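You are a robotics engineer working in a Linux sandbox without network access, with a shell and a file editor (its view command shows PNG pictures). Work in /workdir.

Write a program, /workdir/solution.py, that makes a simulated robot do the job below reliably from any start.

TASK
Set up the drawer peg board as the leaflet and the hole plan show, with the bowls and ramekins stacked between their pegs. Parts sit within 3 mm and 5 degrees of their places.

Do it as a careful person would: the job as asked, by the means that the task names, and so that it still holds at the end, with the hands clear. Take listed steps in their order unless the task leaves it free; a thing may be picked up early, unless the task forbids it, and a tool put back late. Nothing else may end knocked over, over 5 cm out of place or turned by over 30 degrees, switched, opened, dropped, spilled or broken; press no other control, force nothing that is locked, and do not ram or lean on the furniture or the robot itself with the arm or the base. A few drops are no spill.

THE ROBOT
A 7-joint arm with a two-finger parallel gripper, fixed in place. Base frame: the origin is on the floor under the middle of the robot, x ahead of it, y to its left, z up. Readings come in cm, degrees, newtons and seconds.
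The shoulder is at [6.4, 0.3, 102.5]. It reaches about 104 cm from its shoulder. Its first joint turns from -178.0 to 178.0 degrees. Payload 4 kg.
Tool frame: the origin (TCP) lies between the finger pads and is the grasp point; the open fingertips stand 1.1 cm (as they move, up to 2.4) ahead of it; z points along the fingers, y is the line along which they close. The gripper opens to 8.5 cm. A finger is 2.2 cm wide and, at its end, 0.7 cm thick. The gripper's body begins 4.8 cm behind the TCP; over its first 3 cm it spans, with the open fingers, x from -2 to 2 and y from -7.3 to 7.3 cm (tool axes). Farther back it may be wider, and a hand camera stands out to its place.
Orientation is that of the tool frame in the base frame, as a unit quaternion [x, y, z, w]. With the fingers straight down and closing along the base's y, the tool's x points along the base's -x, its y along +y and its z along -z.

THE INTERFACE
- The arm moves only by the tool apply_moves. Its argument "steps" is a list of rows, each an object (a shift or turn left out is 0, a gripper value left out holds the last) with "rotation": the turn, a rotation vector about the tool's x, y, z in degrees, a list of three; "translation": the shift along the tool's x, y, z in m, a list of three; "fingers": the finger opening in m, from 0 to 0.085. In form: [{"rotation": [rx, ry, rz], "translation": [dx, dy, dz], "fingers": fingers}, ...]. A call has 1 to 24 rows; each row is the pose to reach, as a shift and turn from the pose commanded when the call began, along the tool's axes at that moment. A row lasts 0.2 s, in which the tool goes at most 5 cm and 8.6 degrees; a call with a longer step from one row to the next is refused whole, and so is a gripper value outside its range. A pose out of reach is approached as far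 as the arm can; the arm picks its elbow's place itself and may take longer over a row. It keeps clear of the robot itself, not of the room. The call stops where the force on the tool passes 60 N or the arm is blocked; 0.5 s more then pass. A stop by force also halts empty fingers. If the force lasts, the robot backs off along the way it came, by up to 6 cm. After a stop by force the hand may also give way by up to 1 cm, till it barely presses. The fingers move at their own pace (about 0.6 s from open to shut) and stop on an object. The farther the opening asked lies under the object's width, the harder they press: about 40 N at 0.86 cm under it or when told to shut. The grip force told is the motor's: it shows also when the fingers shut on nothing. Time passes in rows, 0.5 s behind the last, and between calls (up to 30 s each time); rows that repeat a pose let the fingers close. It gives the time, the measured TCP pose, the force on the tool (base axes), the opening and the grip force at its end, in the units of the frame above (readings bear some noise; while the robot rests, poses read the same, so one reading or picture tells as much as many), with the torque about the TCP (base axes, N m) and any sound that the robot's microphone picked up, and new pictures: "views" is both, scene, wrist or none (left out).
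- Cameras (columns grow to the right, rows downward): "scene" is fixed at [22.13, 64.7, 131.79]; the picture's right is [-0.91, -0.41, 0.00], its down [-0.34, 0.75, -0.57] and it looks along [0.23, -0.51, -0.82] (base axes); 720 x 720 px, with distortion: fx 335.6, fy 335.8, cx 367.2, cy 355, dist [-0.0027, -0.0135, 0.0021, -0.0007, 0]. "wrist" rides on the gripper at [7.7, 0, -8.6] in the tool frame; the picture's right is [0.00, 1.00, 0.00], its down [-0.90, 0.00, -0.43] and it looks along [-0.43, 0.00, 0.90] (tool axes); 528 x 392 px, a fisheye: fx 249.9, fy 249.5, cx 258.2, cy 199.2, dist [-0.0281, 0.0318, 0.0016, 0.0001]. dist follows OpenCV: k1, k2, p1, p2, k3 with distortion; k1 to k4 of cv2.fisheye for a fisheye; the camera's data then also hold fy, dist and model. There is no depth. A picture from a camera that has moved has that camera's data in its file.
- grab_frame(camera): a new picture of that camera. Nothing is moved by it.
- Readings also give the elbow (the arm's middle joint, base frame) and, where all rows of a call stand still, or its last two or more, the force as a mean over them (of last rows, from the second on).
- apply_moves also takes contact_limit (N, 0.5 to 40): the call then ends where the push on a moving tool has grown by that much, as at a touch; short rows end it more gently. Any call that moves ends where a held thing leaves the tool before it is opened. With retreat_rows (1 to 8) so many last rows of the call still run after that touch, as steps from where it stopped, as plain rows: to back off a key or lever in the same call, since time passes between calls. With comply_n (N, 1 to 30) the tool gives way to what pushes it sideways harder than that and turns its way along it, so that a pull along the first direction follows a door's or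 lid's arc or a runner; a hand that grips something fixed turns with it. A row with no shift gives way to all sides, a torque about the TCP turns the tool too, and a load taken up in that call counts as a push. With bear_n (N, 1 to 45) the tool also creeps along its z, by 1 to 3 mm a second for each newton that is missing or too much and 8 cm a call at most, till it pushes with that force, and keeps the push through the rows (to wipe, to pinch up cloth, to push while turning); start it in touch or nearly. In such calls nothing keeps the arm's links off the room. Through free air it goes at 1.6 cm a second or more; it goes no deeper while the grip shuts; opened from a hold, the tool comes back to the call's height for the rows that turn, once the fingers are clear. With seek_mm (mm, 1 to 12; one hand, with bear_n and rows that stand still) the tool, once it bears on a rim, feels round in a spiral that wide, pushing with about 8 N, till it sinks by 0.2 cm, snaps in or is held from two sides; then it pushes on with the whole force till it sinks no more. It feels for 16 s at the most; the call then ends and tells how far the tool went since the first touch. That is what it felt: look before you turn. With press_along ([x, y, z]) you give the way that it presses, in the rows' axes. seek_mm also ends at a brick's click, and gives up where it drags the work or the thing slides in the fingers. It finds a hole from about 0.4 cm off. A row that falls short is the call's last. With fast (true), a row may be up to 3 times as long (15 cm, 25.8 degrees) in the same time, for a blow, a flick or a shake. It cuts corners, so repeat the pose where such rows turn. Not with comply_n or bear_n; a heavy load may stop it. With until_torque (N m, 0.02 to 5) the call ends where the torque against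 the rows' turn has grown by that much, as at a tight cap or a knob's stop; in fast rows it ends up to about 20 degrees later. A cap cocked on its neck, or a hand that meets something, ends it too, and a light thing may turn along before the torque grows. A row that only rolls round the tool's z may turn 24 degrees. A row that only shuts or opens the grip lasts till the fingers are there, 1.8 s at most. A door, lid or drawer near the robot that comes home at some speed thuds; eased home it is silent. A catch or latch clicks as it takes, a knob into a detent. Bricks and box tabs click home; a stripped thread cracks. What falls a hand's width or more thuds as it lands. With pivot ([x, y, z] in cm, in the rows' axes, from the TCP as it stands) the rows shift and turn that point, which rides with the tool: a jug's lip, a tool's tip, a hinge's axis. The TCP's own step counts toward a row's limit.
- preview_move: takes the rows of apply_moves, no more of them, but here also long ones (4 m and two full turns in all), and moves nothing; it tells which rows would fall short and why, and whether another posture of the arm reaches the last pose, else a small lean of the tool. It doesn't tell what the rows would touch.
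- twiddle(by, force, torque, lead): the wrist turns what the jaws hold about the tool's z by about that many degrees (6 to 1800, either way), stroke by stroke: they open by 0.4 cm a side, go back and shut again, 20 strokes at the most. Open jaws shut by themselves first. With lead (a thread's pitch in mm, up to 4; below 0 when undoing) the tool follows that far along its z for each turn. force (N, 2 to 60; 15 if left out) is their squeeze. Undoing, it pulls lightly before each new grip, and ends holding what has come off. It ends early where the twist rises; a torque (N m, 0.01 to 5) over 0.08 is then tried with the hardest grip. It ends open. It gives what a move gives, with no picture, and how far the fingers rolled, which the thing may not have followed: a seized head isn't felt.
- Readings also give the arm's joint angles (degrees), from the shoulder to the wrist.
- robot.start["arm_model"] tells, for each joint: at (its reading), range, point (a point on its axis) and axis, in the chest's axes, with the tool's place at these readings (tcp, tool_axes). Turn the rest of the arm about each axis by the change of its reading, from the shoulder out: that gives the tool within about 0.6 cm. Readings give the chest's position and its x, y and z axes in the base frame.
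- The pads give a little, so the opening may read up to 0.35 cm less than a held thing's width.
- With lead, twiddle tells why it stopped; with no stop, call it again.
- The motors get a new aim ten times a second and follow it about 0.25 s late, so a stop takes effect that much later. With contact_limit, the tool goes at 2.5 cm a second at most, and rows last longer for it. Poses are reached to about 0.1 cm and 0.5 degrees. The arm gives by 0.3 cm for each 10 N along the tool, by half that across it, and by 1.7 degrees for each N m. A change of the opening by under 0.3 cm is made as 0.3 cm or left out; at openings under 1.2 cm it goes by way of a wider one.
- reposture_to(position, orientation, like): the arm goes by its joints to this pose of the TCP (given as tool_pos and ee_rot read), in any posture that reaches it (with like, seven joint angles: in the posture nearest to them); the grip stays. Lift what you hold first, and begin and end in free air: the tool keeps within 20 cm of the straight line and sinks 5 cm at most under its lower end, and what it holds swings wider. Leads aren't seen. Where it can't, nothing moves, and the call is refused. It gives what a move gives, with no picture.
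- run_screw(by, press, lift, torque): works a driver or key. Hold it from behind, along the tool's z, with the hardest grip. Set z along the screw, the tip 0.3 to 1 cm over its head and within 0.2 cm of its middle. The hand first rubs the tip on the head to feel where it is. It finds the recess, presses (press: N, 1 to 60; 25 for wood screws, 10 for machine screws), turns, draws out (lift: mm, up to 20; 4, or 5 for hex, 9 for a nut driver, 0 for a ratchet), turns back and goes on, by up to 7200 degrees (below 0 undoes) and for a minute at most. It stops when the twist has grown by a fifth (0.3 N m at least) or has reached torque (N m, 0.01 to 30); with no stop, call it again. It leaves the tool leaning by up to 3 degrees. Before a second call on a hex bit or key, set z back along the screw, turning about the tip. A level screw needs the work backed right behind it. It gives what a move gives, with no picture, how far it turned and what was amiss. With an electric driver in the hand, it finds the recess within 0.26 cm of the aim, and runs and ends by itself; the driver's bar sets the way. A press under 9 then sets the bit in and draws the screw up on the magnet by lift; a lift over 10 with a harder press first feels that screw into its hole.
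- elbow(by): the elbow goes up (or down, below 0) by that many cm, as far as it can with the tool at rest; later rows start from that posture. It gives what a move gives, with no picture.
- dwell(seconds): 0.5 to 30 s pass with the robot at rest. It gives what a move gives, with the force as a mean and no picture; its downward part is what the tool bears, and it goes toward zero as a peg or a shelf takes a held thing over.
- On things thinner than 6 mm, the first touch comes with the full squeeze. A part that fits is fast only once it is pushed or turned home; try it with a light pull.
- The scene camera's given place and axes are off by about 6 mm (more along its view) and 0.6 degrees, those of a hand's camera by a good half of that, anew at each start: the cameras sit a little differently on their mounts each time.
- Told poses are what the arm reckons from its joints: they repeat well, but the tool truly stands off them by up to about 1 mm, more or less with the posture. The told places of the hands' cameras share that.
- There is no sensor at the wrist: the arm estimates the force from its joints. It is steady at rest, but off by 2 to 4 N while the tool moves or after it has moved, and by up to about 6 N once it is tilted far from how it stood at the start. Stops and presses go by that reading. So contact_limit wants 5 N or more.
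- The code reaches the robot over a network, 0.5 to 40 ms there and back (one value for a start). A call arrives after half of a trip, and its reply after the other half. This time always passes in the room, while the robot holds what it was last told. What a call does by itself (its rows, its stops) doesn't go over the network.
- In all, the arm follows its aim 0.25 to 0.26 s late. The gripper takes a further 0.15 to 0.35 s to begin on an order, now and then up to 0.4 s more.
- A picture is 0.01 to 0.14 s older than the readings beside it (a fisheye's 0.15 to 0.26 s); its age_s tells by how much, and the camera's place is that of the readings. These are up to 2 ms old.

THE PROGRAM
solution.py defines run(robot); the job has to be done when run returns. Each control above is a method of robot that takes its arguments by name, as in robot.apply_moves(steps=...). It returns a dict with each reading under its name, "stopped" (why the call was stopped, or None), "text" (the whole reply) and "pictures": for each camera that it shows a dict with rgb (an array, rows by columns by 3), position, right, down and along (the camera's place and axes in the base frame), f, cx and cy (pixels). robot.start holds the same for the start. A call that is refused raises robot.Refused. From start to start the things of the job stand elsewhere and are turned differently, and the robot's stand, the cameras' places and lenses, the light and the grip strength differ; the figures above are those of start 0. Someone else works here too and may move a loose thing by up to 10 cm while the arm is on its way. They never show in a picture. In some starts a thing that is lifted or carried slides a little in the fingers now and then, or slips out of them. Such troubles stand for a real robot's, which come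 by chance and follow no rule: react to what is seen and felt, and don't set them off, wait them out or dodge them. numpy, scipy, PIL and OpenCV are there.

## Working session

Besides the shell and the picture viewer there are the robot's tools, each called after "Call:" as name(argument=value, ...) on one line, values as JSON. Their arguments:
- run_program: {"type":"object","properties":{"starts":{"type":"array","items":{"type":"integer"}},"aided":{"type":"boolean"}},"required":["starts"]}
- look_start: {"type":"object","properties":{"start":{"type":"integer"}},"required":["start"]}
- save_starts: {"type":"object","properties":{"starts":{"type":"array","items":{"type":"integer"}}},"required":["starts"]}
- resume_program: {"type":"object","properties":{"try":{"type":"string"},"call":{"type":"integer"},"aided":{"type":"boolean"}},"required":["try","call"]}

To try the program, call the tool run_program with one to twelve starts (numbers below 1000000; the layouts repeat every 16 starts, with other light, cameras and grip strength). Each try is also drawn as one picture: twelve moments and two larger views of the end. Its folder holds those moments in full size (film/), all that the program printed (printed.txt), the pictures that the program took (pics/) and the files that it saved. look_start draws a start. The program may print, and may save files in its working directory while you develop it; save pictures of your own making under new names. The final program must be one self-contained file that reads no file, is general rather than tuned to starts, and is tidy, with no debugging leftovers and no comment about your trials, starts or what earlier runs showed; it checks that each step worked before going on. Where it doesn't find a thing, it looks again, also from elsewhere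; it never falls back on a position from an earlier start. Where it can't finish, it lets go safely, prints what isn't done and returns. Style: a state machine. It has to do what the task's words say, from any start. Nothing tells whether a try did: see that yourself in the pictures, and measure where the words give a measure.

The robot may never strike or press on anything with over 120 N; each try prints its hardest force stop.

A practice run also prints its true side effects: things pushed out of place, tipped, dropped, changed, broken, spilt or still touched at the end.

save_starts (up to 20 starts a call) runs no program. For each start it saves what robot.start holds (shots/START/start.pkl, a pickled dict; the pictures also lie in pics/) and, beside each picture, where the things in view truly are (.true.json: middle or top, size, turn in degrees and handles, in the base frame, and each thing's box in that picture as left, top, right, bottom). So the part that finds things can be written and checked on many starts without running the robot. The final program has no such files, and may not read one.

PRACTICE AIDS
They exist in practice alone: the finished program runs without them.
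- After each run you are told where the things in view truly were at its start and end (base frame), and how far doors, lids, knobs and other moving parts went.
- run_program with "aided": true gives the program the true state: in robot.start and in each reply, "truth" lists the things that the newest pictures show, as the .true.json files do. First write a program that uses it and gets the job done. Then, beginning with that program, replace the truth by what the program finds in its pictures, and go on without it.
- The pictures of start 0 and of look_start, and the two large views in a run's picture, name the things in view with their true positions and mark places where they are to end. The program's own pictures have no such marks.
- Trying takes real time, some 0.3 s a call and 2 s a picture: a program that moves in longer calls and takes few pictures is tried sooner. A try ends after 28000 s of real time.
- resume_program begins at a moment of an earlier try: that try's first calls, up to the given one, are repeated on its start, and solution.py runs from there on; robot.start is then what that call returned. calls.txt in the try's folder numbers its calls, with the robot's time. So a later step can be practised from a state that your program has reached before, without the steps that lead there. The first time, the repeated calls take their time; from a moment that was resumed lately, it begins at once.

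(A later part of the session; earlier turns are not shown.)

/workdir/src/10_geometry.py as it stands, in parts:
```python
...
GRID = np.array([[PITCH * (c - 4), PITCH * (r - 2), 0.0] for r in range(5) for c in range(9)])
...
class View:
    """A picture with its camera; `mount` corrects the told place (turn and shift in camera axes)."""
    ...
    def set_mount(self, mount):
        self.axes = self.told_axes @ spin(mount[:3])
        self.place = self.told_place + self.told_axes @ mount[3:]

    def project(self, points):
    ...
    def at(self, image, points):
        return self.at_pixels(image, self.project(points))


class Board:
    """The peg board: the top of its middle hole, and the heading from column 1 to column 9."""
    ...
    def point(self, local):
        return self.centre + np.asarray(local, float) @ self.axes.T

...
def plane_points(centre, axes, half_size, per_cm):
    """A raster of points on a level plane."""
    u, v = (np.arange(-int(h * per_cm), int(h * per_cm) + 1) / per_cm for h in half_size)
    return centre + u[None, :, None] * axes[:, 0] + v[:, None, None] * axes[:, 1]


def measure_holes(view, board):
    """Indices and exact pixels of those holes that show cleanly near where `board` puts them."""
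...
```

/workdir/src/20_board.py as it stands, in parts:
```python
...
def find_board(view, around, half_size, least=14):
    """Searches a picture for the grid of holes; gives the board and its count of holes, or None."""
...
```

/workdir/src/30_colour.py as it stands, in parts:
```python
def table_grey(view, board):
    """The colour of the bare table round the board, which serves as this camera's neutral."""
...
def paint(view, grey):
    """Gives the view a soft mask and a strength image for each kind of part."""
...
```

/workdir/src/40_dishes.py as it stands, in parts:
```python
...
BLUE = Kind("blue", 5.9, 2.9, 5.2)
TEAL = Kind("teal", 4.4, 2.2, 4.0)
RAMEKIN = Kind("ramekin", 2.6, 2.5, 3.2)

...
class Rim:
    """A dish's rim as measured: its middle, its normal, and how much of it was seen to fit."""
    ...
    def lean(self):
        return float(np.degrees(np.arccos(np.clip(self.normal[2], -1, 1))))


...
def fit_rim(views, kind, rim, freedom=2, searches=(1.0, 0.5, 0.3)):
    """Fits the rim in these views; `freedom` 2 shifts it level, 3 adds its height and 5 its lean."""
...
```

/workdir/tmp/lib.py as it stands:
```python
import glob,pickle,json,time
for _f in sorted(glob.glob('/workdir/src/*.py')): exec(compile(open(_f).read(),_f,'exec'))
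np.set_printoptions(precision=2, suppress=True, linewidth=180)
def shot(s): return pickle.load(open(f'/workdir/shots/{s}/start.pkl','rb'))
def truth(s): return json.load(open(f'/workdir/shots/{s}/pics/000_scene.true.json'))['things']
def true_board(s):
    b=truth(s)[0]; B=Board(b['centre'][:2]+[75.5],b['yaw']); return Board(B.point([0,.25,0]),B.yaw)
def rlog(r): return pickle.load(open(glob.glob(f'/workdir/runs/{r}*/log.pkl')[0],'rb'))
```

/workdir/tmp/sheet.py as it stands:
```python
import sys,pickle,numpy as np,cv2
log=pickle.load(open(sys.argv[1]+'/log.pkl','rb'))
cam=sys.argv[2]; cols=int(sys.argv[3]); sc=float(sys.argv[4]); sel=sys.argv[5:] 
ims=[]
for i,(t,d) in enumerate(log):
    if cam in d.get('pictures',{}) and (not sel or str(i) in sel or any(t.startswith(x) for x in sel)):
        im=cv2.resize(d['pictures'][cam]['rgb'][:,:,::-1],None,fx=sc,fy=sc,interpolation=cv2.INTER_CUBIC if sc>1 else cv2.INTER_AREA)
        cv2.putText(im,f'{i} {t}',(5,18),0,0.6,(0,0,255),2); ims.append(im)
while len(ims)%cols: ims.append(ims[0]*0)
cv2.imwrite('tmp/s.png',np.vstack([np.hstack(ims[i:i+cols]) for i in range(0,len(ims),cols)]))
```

Call:
run_program(starts=[1,2], aided=true)

```text
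start 1: the program ran to its end; ended at 90 s after 35 calls; force stops 0; side effects: none; picture: runs/007_start1/film.png
truly, at the start (base frame, cm): drawer peg board middle [43.8, 36.5, 74.7], turned -47.0 degrees; drawer peg middle [19.0, 38.7, 78.9], turned -50.0 degrees; drawer peg middle [21.7, 35.5, 78.9], turned -50.0 degrees; drawer peg middle [24.4, 32.3, 78.9], turned -50.0 degrees; drawer peg middle [27.1, 29.1, 78.9], turned -50.0 degrees; drawer peg middle [29.8, 25.9, 78.9], turned -50.0 degrees; drawer peg middle [32.5, 22.6, 78.9], turned -50.0 degrees; drawer peg middle [35.2, 19.4, 78.9], turned -50.0 degrees; drawer peg middle [37.9, 16.2, 78.9], turned -50.0 degrees; drawer peg middle [40.6, 13.0, 78.9], turned -50.0 degrees; drawer peg middle [43.3, 9.8, 78.9], turned -50.0 degrees; drawer peg middle [46.0, 6.5, 78.9], turned -50.0 degrees; drawer peg middle [48.7, 3.3, 78.9], turned -50.0 degrees; blue dessert bowl middle [18.4, 51.6, 76.6], turned -45.0 degrees; blue dessert bowl middle [29.5, 60.5, 76.6], turned -43.0 degrees; teal dip bowl middle [58.1, 13.9, 76.0], turned 128.0 degrees
truly, at the end (base frame, cm): drawer peg board middle [43.8, 36.5, 74.7], turned -47.0 degrees; drawer peg middle [19.0, 38.7, 78.9], turned -50.0 degrees; drawer peg middle [21.7, 35.5, 78.9], turned -50.0 degrees; drawer peg middle [24.4, 32.3, 78.9], turned -50.0 degrees; drawer peg middle [27.1, 29.1, 78.9], turned -50.0 degrees; drawer peg middle [29.8, 25.9, 78.9], turned -50.0 degrees; drawer peg middle [32.5, 22.6, 78.9], turned -50.0 degrees; drawer peg middle [35.2, 19.4, 78.9], turned -50.0 degrees; drawer peg middle [37.9, 16.2, 78.9], turned -50.0 degrees; drawer peg middle [40.6, 13.0, 78.9], turned -50.0 degrees; drawer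 peg middle [43.3, 9.8, 78.9], turned -50.0 degrees; drawer peg middle [46.0, 6.5, 78.9], turned -50.0 degrees; drawer peg middle [48.7, 3.3, 78.9], turned -50.0 degrees; blue dessert bowl middle [18.4, 51.6, 76.6], turned -45.0 degrees; blue dessert bowl middle [29.5, 60.5, 76.6], turned -43.0 degrees; teal dip bowl middle [58.1, 13.9, 76.0], turned 128.0 degrees
[0.033 0.004 0.03 ] [ 0.086 -0.15   0.338] F [-0.9, -0.5, -0.7] op 8.51 0.0 q [43.3, 34.7, -21.2, 99.6, -33.3, 41.4, 7.5] 
blue t 60.0 p [18.47 51.59 91.21] err [-0.017 -0.046  0.01 ] [0.155 0.326 0.058] F [0.1, -0.7, 1.0] op 8.51 0.2 q [94.1, 55.9, 11.9, 52.3, 15.4, 97.1, -43.7] 
 t 60.9 p [18.52 51.64 97.  ] err [0.05 0.05 0.  ] [-0.31  -0.241 -0.008] F [0.1, -0.9, -0.2] op 8.51 0.1 q [93.8, 53.1, 12.1, 47.1, 16.2, 104.0, -40.7] 
 t 62.5 p [16.13 63.83 96.95] err [-0.06   0.025 -0.05 ] [0.32  0.126 0.177] F [-0.8, -0.6, 1.6] op 8.51 0.0 q [81.5, 52.3, 1.7, 38.1, -1.1, 89.8, -37.2] 
ram t 64.6 p [16.21 63.78 82.22] err [ 0.02  -0.025  0.02 ] [-0.346  0.243 -0.047] F [-0.3, -0.6, 2.6] op 8.51 0.2 q [85.8, 51.9, 4.3, 68.1, 3.4, 52.4, -42.3] 
ram t 67.5 p [16.24 63.81 82.17] err [ 0.05   0.005 -0.03 ] [ 0.502 -0.106 -0.248] F [-0.4, 0.3, 1.1] op 8.51 0.1 q [75.7, 58.4, -13.5, 54.7, 12.8, 67.9, 15.1] 
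ram t 70.5 p [16.15 63.81 82.23] err [-0.04   0.005  0.03 ] [-0.084  0.213  0.326] F [-1.5, -0.9, 1.3] op 8.51 0.0 q [80.3, 57.7, -1.1, 54.4, 0.8, 68.1, -37.9] 
down t 72.2 p [16.17 63.8  77.8 ] err [-0.02  -0.005  0.   ] [-0.084  0.213 -0.185] F [0.0, 0.5, 1.3] op 8.51 0.0 q [80.3, 60.7, -1.0, 56.5, 0.8, 62.9, -38.4] 
shut t 74.1 p [16.15 63.78 77.75] err [-0.02 -0.02 -0.05] [ 0.339 -0.236 -0.107] F [0.5, 0.7, 1.7] op 5.48 27.3 q [80.6, 60.7, -0.8, 56.6, 0.9, 62.8, -38.6] 
lift t 76.2 p [16.15 63.78 95.81] err [0.   0.   0.06] [-0.    -0.     0.107] F [1.6, 0.2, 0.5] op 5.48 27.5 q [80.6, 52.2, -1.0, 40.6, 0.9, 87.3, -38.5] 
show t 79.2 p [ 23.18  47.23 111.37] err [ 0.052 -0.074 -0.13 ] [-0.399  0.217 -0.138] F [-0.9, 1.3, 0.0] op 5.48 27.4 q [88.0, 3.8, 0.7, 106.8, 45.2, 43.4, -71.0] 
show t 82.0 p [ 23.14  47.28 111.48] err [ 0.012 -0.024 -0.02 ] [ 0.358 -0.419  0.151] F [-0.4, 2.4, 1.5] op 5.48 27.6 q [92.9, 11.0, -8.3, 130.4, 106.9, 60.3, -141.0] 
 t 84.7 p [16.08 63.81 95.29] err [-0.11   0.005  0.09 ] [-0.019  0.362  0.071] F [0.0, 0.3, -0.5] op 5.48 28.1 q [71.0, 56.0, -33.8, 39.9, 27.1, 89.6, -48.8] 
 t 86.8 p [16.24 63.82 77.74] err [ 0.05   0.015 -0.06 ] [ 0.042 -0.107 -0.036] F [-2.0, 0.5, 0.4] op 5.48 27.6 q [68.8, 64.6, -31.6, 55.8, 31.1, 66.6, -53.9] 
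 t 88.8 p [16.24 63.82 77.75] err [0.   0.   0.01] [0. 0. 0.] F [-2.0, 0.5, 0.9] op 8.51 0.0 q [68.8, 64.6, -31.6, 55.8, 31.1, 66.6, -53.9] 
 t 90.3 p [16.14 63.75 95.25] err [-0.05  -0.055  0.05 ] [-0.065 -0.149  0.071] F [0.4, 0.6, -0.1] op 8.51 0.0 q [71.1, 55.1, -32.4, 41.4, 26.1, 88.1, -48.8]

start 2: the program ran to its end; ended at 92 s after 35 calls; force stops 0; side effects: none; picture: runs/007_start2/film.png
truly, at the start (base frame, cm): drawer peg board middle [47.7, 31.4, 74.7], turned -44.0 degrees; drawer peg middle [14.9, 36.4, 78.9], turned -42.0 degrees; drawer peg middle [18.0, 33.6, 78.9], turned -42.0 degrees; drawer peg middle [21.1, 30.7, 78.9], turned -42.0 degrees; drawer peg middle [24.2, 27.9, 78.9], turned -42.0 degrees; drawer peg middle [27.3, 25.1, 78.9], turned -42.0 degrees; drawer peg middle [30.4, 22.3, 78.9], turned -42.0 degrees; drawer peg middle [33.5, 19.4, 78.9], turned -42.0 degrees; drawer peg middle [36.6, 16.6, 78.9], turned -42.0 degrees; drawer peg middle [39.7, 13.8, 78.9], turned -42.0 degrees; drawer peg middle [42.8, 11.0, 78.9], turned -42.0 degrees; drawer peg middle [46.0, 8.1, 78.9], turned -42.0 degrees; drawer peg middle [49.1, 5.3, 78.9], turned -42.0 degrees; blue dessert bowl middle [23.3, 47.2, 76.6], turned -54.0 degrees; blue dessert bowl middle [34.2, 57.3, 76.6], turned 41.0 degrees; teal dip bowl middle [60.5, 8.8, 76.0], turned -45.0 degrees
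truly, at the end (base frame, cm): drawer peg board middle [47.7, 31.4, 74.7], turned -44.0 degrees; drawer peg middle [14.9, 36.4, 78.9], turned -42.0 degrees; drawer peg middle [18.0, 33.6, 78.9], turned -42.0 degrees; drawer peg middle [21.1, 30.7, 78.9], turned -42.0 degrees; drawer peg middle [24.2, 27.9, 78.9], turned -42.0 degrees; drawer peg middle [27.3, 25.1, 78.9], turned -42.0 degrees; drawer peg middle [30.4, 22.3, 78.9], turned -42.0 degrees; drawer peg middle [33.5, 19.4, 78.9], turned -42.0 degrees; drawer peg middle [36.6, 16.6, 78.9], turned -42.0 degrees; drawer peg middle [39.7, 13.8, 78.9], turned -42.0 degrees; drawer peg middle [42.8, 11.0, 78.9], turned -42.0 degrees; drawer peg middle [46.0, 8.1, 78.9], turned -42.0 degrees; drawer peg middle [49.1, 5.3, 78.9], turned -42.0 degrees; blue dessert bowl middle [23.3, 47.2, 76.6], turned -54.0 degrees; blue dessert bowl middle [34.2, 57.3, 76.6], turned 41.0 degrees; teal dip bowl middle [60.5, 8.8, 76.0], turned -45.0 degrees
 [ 0.13   0.161 -0.285] F [1.2, -0.3, -1.9] op 8.53 0.2 q [24.0, 39.5, -39.5, 98.8, -15.3, 43.8, 1.3] 
blue t 57.8 p [23.26 47.   91.21] err [ 0.014 -0.024  0.01 ] [-0.11   0.006  0.036] F [-1.2, -0.3, 1.7] op 8.53 0.0 q [83.3, 48.3, -4.6, 68.1, 29.0, 88.8, -48.2] 
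 t 58.8 p [23.25 46.98 96.99] err [-0.01 -0.02 -0.01] [-0.215 -0.117  0.074] F [-1.3, 0.1, -0.3] op 8.53 0.1 q [83.3, 44.9, -4.6, 63.7, 28.7, 95.7, -44.5] 
 t 60.9 p [26.3  65.73 96.98] err [-0.115 -0.755 -0.02 ] [ 1.113 -0.275 -0.205] F [-0.4, 0.7, -0.2] op 8.53 0.0 q [73.0, 69.0, -12.3, 2.3, 13.3, 109.1, -27.3] 
ram t 63.5 p [26.42 66.5  82.21] err [0.005 0.015 0.01 ] [ 0.138 -0.031  0.092] F [0.3, -0.2, -2.1] op 8.53 0.0 q [70.1, 59.1, -12.7, 53.8, 18.5, 60.2, -38.0] 
ram t 66.5 p [26.46 66.49 82.14] err [ 0.045  0.005 -0.06 ] [ 0.183 -0.138  0.008] F [0.8, -0.7, -1.4] op 8.53 0.0 q [66.6, 68.6, -25.7, 34.1, 24.2, 80.1, 25.2] 
ram t 69.4 p [26.32 66.48 82.2 ] err [-0.095 -0.005  0.   ] [0.    0.    0.156] F [0.4, -0.5, 0.1] op 8.53 0.1 q [68.9, 67.7, -16.2, 33.7, 15.2, 79.8, -31.8] 
down t 71.2 p [26.4  66.47 77.79] err [-0.015 -0.015 -0.01 ] [-0.045  0.105  0.156] F [-0.2, -0.1, 0.3] op 8.53 0.1 q [68.7, 70.2, -15.8, 36.4, 15.3, 74.7, -32.1] 
shut t 72.9 p [26.42 66.48 77.82] err [0.02 0.01 0.03] [ 0.045 -0.105  0.   ] F [0.2, 0.0, 0.4] op 5.45 38.0 q [68.7, 70.2, -15.8, 36.4, 15.4, 74.7, -32.1] 
lift t 75.5 p [26.44 66.39 95.68] err [ 0.02 -0.09 -0.14] [ 0.045 -0.105 -0.   ] F [0.8, 0.3, -1.1] op 5.45 37.3 q [72.7, 70.6, -14.0, 1.1, 13.9, 108.2, -26.8] 
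show t 79.0 p [ 26.58  41.33 111.65] err [0.089 0.222 0.15 ] [-0.083  0.621 -0.271] F [-0.6, 0.4, -3.2] op 5.45 37.3 q [73.7, -4.3, -3.6, 114.1, 37.3, 36.4, -55.4] 
show t 82.0 p [ 26.46  41.06 111.53] err [-0.031 -0.048  0.03 ] [ 0.158 -0.357  0.384] F [-2.3, 1.3, -3.0] op 5.45 37.6 q [72.9, 1.7, -18.3, 141.7, 119.9, 53.0, -146.9] 
 t 85.9 p [26.4  66.49 95.29] err [-0.015  0.005  0.09 ] [-0.406  0.077  0.156] F [0.8, 0.5, -0.7] op 5.45 37.6 q [71.8, 70.4, -38.4, 4.1, 37.2, 106.3, -28.3] 
 t 88.2 p [26.45 66.45 77.82] err [ 0.035 -0.035  0.02 ] [ 0.09  -0.211 -0.355] F [0.9, 1.0, -1.2] op 5.45 36.9 q [64.0, 72.9, -36.5, 36.2, 35.8, 77.4, -39.4] 
 t 89.9 p [26.45 66.46 77.82] err [0.   0.01 0.  ] [0. 0. 0.] F [0.9, 0.9, -0.6] op 8.53 0.1 q [64.0, 72.9, -36.5, 36.2, 35.8, 77.4, -39.4] 
 t 91.6 p [26.35 66.59 95.2 ] err [-0.065  0.105  0.   ] [-0.105 -0.045  0.262] F [0.9, 0.2, -0.6] op 8.53 0.0 q [72.7, 71.4, -36.2, 1.1, 35.8, 107.6, -27.2]
```

```bash
cd /workdir; ls -lt --time-style=full-iso runs | head -4;  grep -h "shut" runs/00[78]*/printed.txt | cut -c1-200; python3 tmp/sheet.py runs/007_start1 wrist 4 1 rack left right teal blue ram shut lift
```

```text
total 28
drwxr-xr-x 4 agent agent 4096 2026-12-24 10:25:19.756090238 +0000 007_start2
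drwxr-xr-x 4 agent agent 4096 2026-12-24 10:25:19.556090247 +0000 007_start1
drwxr-xr-x 4 agent agent 4096 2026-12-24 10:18:21.528109020 +0000 006_start0
shut t 74.1 p [16.15 63.78 77.75] err [-0.02 -0.02 -0.05] [ 0.339 -0.236 -0.107] F [0.5, 0.7, 1.7] op 5.48 27.3 q [80.6, 60.7, -0.8, 56.6, 0.9, 62.8, -38.6] 
shut t 72.9 p [26.42 66.48 77.82] err [0.02 0.01 0.03] [ 0.045 -0.105  0.   ] F [0.2, 0.0, 0.4] op 5.45 38.0 q [68.7, 70.2, -15.8, 36.4, 15.4, 74.7, -32.1] 
```

View /workdir/tmp/s.png

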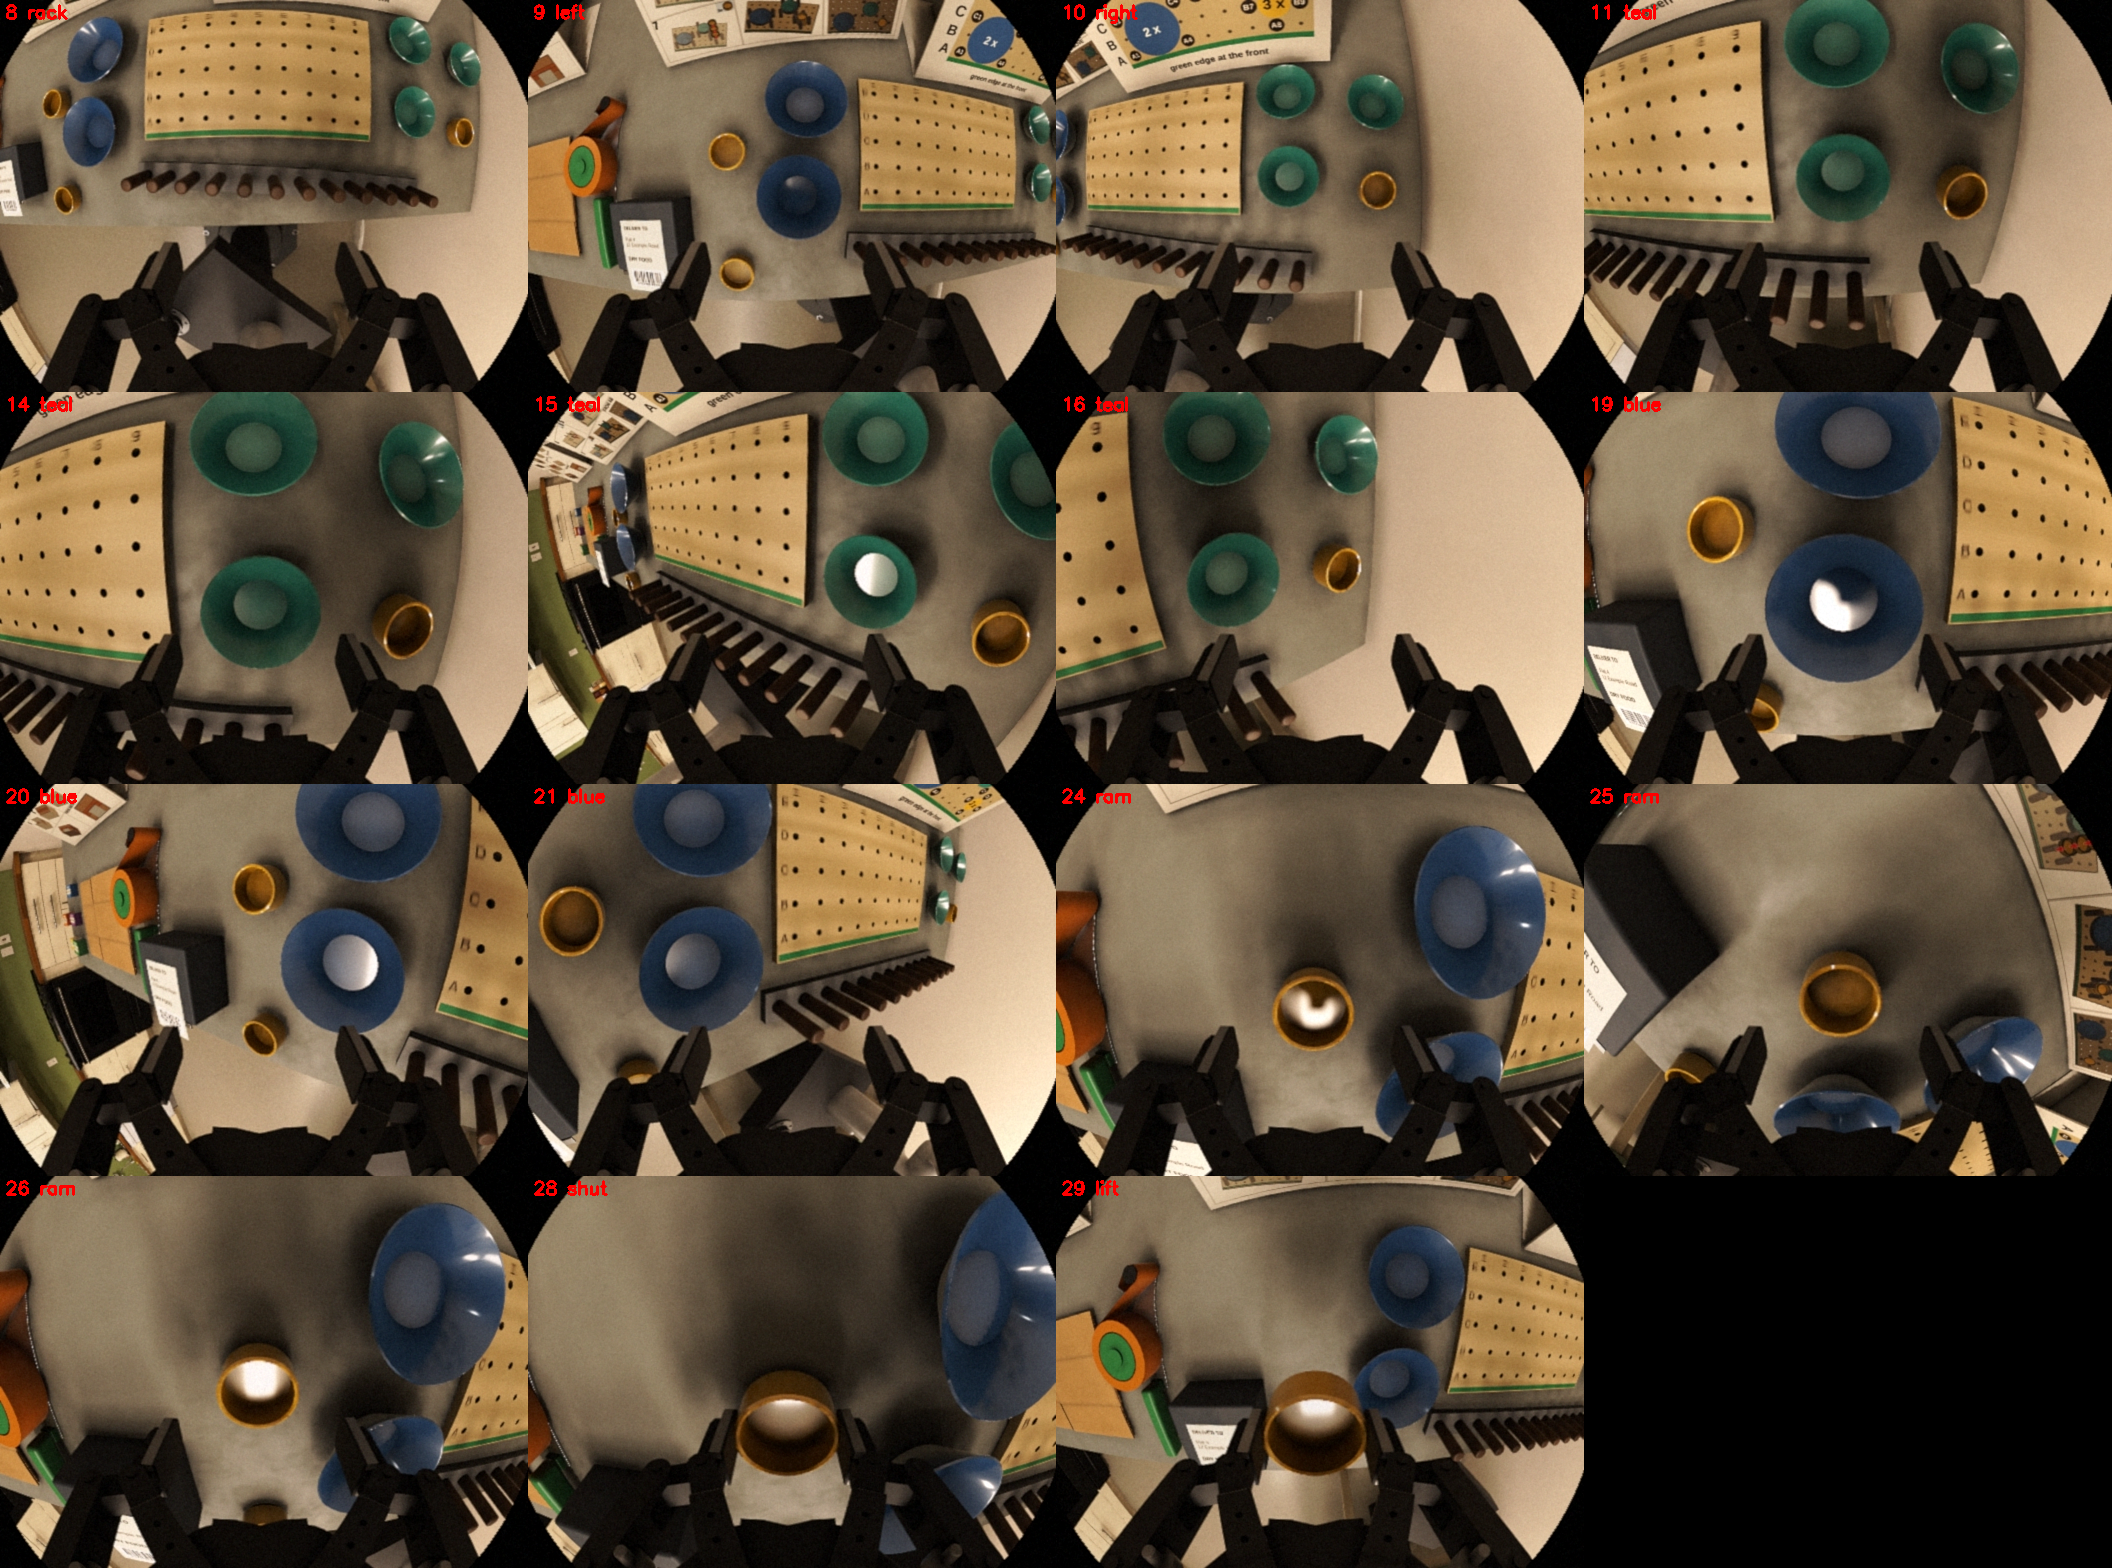

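```bash
cd /workdir; cat > tmp/t4.py <<'E'
exec(open('tmp/lib.py').read())
ims=[]
for r in ('007_start1','007_start2'):
    log=rlog(r)
    for t,d in log:
        if t=='show' and 'scene' in d['pictures']:
            v=View(d['pictures']['scene']); u=v.project(d['tool_pos']).astype(int)
            ims.append(cv2.resize(v.rgb[u[1]-45:u[1]+45,u[0]-45:u[0]+45,::-1],None,fx=5,fy=5,interpolation=cv2.INTER_CUBIC))
top=np.hstack(ims)
# floor-level maps for the wall, in the board frame
ims=[]
for s in (0,1,6,10,12,13):
    d=shot(s); v=View(d['pictures']['scene']); b,_=find_board(v,np.array([40,25,75.]),75)
    P=plane_points(b.point([30,-30,-75.5]),b.axes*[1,-1,1],(75,75),2); im,_=v.at(v.rgb,P); im2,_=v.at(v.rgb,P+[0,0,74])
    im=np.vstack([im[:300,:300,::-1],im2[:300,:300,::-1]]).copy()
    for u in (40,50,60,70): cv2.line(im,(150+(u-30)*2,0),(150+(u-30)*2,600),(0,0,255))
    ims.append(im)
cv2.imwrite('tmp/z.png',np.clip(np.vstack([top,np.hstack(ims)]),0,255).astype(np.uint8))
E
python3 tmp/t4.py
```

```text
(no output)
```

View /workdir/tmp/z.png

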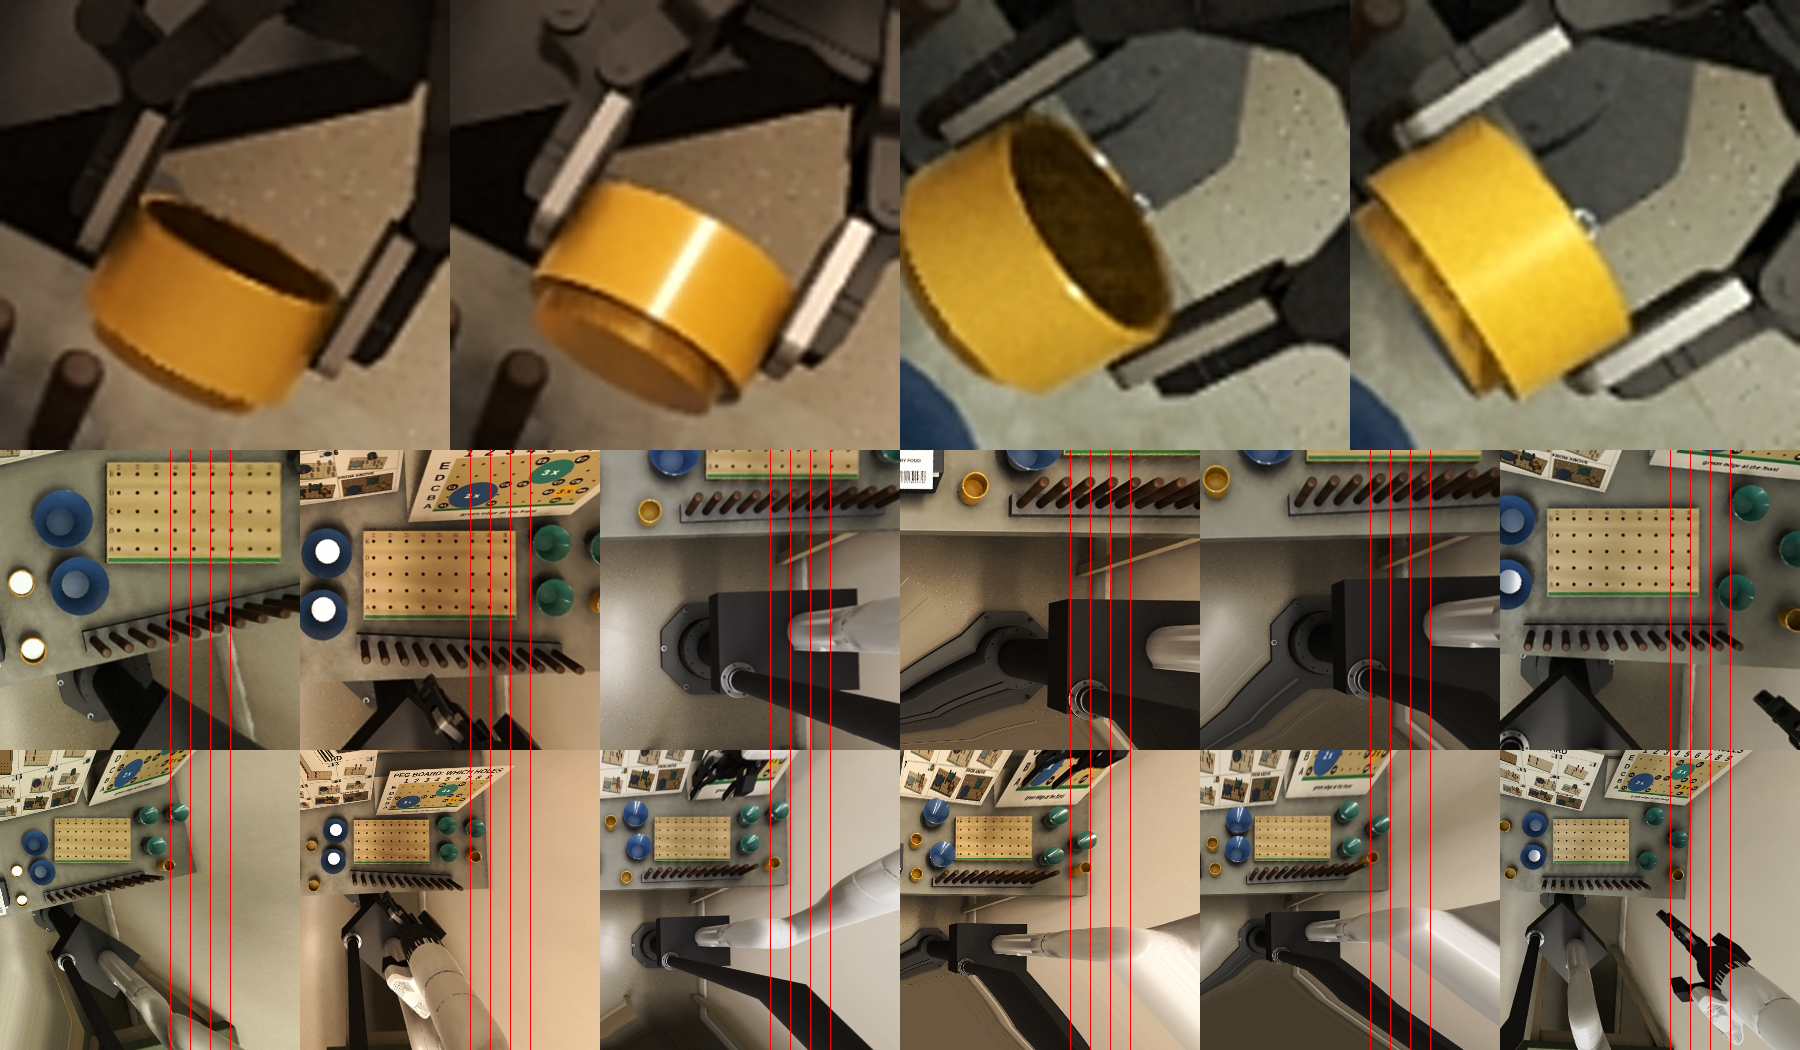

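```bash
cd /workdir; sed -i 's/RAMEKIN = Kind("ramekin", 2.6, 2.5, 3.2)/RAMEKIN = Kind("ramekin", 2.72, 2.3, 3.4)/' src/40_dishes.py
cat > tmp/t5.py <<'E'
exec(open('tmp/lib.py').read())
def calibrate(shots,board):
    obs=[]
    for pic in shots:
        v=View(pic); b=find_board(v,board.centre,30)[0]; i,uv=measure_holes(v,b); obs.append((v,i,uv))
    def f(x):
        b=Board(board.centre+x[6:9],board.yaw+x[9]); out=[]
        for v,i,uv in obs:
            v.set_mount(x[:6]); out.append((v.project(b.point(GRID[i]))-uv).ravel())
        return np.concatenate(out)
    r=least_squares(f,np.zeros(10),loss='soft_l1',f_scale=0.3)
    print('cal',np.degrees(r.x[:3]),r.x[3:],np.sqrt((r.fun**2).mean()),[len(o[1]) for o in obs])
    return r.x[:6],Board(board.centre+r.x[6:9],board.yaw+r.x[9])
if __name__=='__main__':
  out=[]
  for s in (1,2):
    log=rlog('007_start%d'%s)
    mount,B=calibrate([d['pictures']['wrist'] for t,d in log if t=='cal'],true_board(s))
    V=[(t,View(d['pictures']['wrist'],mount),d) for t,d in log if t in('teal','blue','ram','shut','lift')]
    g=table_grey(View(log[3][1]['pictures']['wrist'],mount),B)
    for t,v,d in V: paint(v,g)
    for name,kind in (('teal',TEAL),('blue',BLUE),('ram',RAMEKIN)):
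        vs=[v for t,v,d in V if t==name]; p=[d['tool_pos'] for t,v,d in V if t==name][-1]
        c=np.array([p[0],p[1],74+kind.height]); R0=kind.radius; res=[]
        for dr in np.arange(-0.2,0.21,0.03):
            kind.radius=R0+dr; r=fit_rim(vs,kind,Rim(c),3); res.append((r.misfit,kind.radius,r.centre,r.share))
        best=min(res,key=lambda o:o[0]); kind.radius=R0; print(name,best,B.centre[2])
        for v in vs:
            for fr in (2,5):
                r=fit_rim([v],kind,Rim(best[2]),fr); print('   ',r.centre,round(r.lean(),1),round(r.share,2),round(r.misfit,3),end='')
            print()
        row=[cv2.resize(v.at(v.rgb,plane_points(best[2]-[0,0,dz],np.eye(3),(kind.radius+.5,)*2,20))[0],(300,300)) for v,dz in ((vs[0],0),(vs[1],0),(vs[0],kind.height-0.6))]
        out.append(np.hstack(row))
  cv2.imwrite('tmp/z.png',np.hstack([np.vstack(out[:3]),np.vstack(out[3:])])[...,::-1].astype(np.uint8))
E
python3 tmp/t5.py | sed 's/np.float64//g; s/array//g; s/np.int64//g'
```

```text
cal [0.04 0.07 0.  ] [-0.   -0.24 -0.97  0.01 -0.02  0.09 -0.24] 0.09461140100067823 [43, 34, 43, 34, 45]
teal (0.020095395270468774, (4.41), ([58.05, 13.85, 77.85]), (0.9791666666666666)) 75.58769064175237
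    [58.03 13.87 77.85] 0.0 1.0 0.018    [58.05 13.89 77.92] 0.3 1.0 0.012
    [58.05 13.83 77.85] 0.0 1.0 0.019    [58.08 13.83 77.85] 1.1 1.0 0.014
    [58.09 13.86 77.85] 0.0 0.99 0.019    [58.1  13.86 77.86] 0.4 1.0 0.014
    [58.03 13.83 77.85] 0.0 1.0 0.016    [58.04 13.87 77.94] 0.7 1.0 0.017
blue (0.02902657910291717, (5.91), ([18.43, 51.54, 78.99]), (0.7472222222222222)) 75.58769064175237
    [18.35 51.59 78.99] 0.0 0.71 0.024    [18.37 51.56 78.9 ] 1.0 0.85 0.026
    [18.45 51.56 78.99] 0.0 0.91 0.024    [18.47 51.57 79.05] 0.3 0.92 0.02
    [18.44 51.52 78.99] 0.0 0.92 0.024    [18.44 51.54 79.01] 0.4 0.9 0.019
ram (0.01829155374526481, (2.7), ([16.12, 63.84, 77.22]), (0.8638888888888889)) 75.58769064175237
    [16.13 63.86 77.22] 0.0 1.0 0.015    [16.1  63.83 77.11] 1.2 1.0 0.013
    [16.11 63.85 77.22] 0.0 0.65 0.025    [16.11 63.58 76.73] 3.9 0.93 0.018
    [16.14 63.88 77.22] 0.0 0.89 0.029    [16.07 63.8  76.96] 3.9 1.0 0.02
cal [ 0.02  0.01 -0.04] [-0.14  0.41 -0.11 -0.01 -0.01  0.06  0.18] 0.12625198846990998 [41, 33, 42, 33, 43]
teal (0.017998221249443613, (4.41), ([60.4 ,  8.85, 77.85]), (0.9729166666666667)) 75.56345140617509
    [60.4   8.83 77.85] 0.0 1.0 0.014    [60.43  8.84 77.94] 1.0 1.0 0.014
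    [60.39  8.84 77.85] 0.0 1.0 0.018    [60.41  8.85 77.94] 0.9 1.0 0.012
    [60.42  8.84 77.85] 0.0 0.88 0.019    [60.45  8.85 77.91] 0.8 0.92 0.016
    [60.41  8.87 77.85] 0.0 0.99 0.016    [60.42  8.89 77.93] 1.0 1.0 0.01
blue (0.019959823076645566, (5.91), ([23.24, 47.21, 79.  ]), (0.9305555555555556)) 75.56345140617509
    [23.25 47.21 79.  ] 0.0 0.98 0.02    [23.27 47.2  79.03] 0.9 1.0 0.018
    [23.23 47.22 79.  ] 0.0 0.91 0.02    [23.26 47.21 79.04] 0.4 0.92 0.018
    [23.25 47.21 79.  ] 0.0 0.93 0.017    [23.24 47.21 78.97] 0.2 0.93 0.014
ram (0.02391410635268021, (2.7), ([26.7 , 66.8 , 77.22]), (0.8555555555555555)) 75.56345140617509
    [26.7  66.81 77.22] 0.0 0.95 0.021    [26.66 66.75 76.91] 4.7 1.0 0.008
    [26.68 66.79 77.22] 0.0 0.76 0.022    [26.72 66.64 76.84] 4.6 0.93 0.016
    [26.72 66.83 77.22] 0.0 0.87 0.023    [26.69 66.81 77.07] 3.1 0.89 0.015
```

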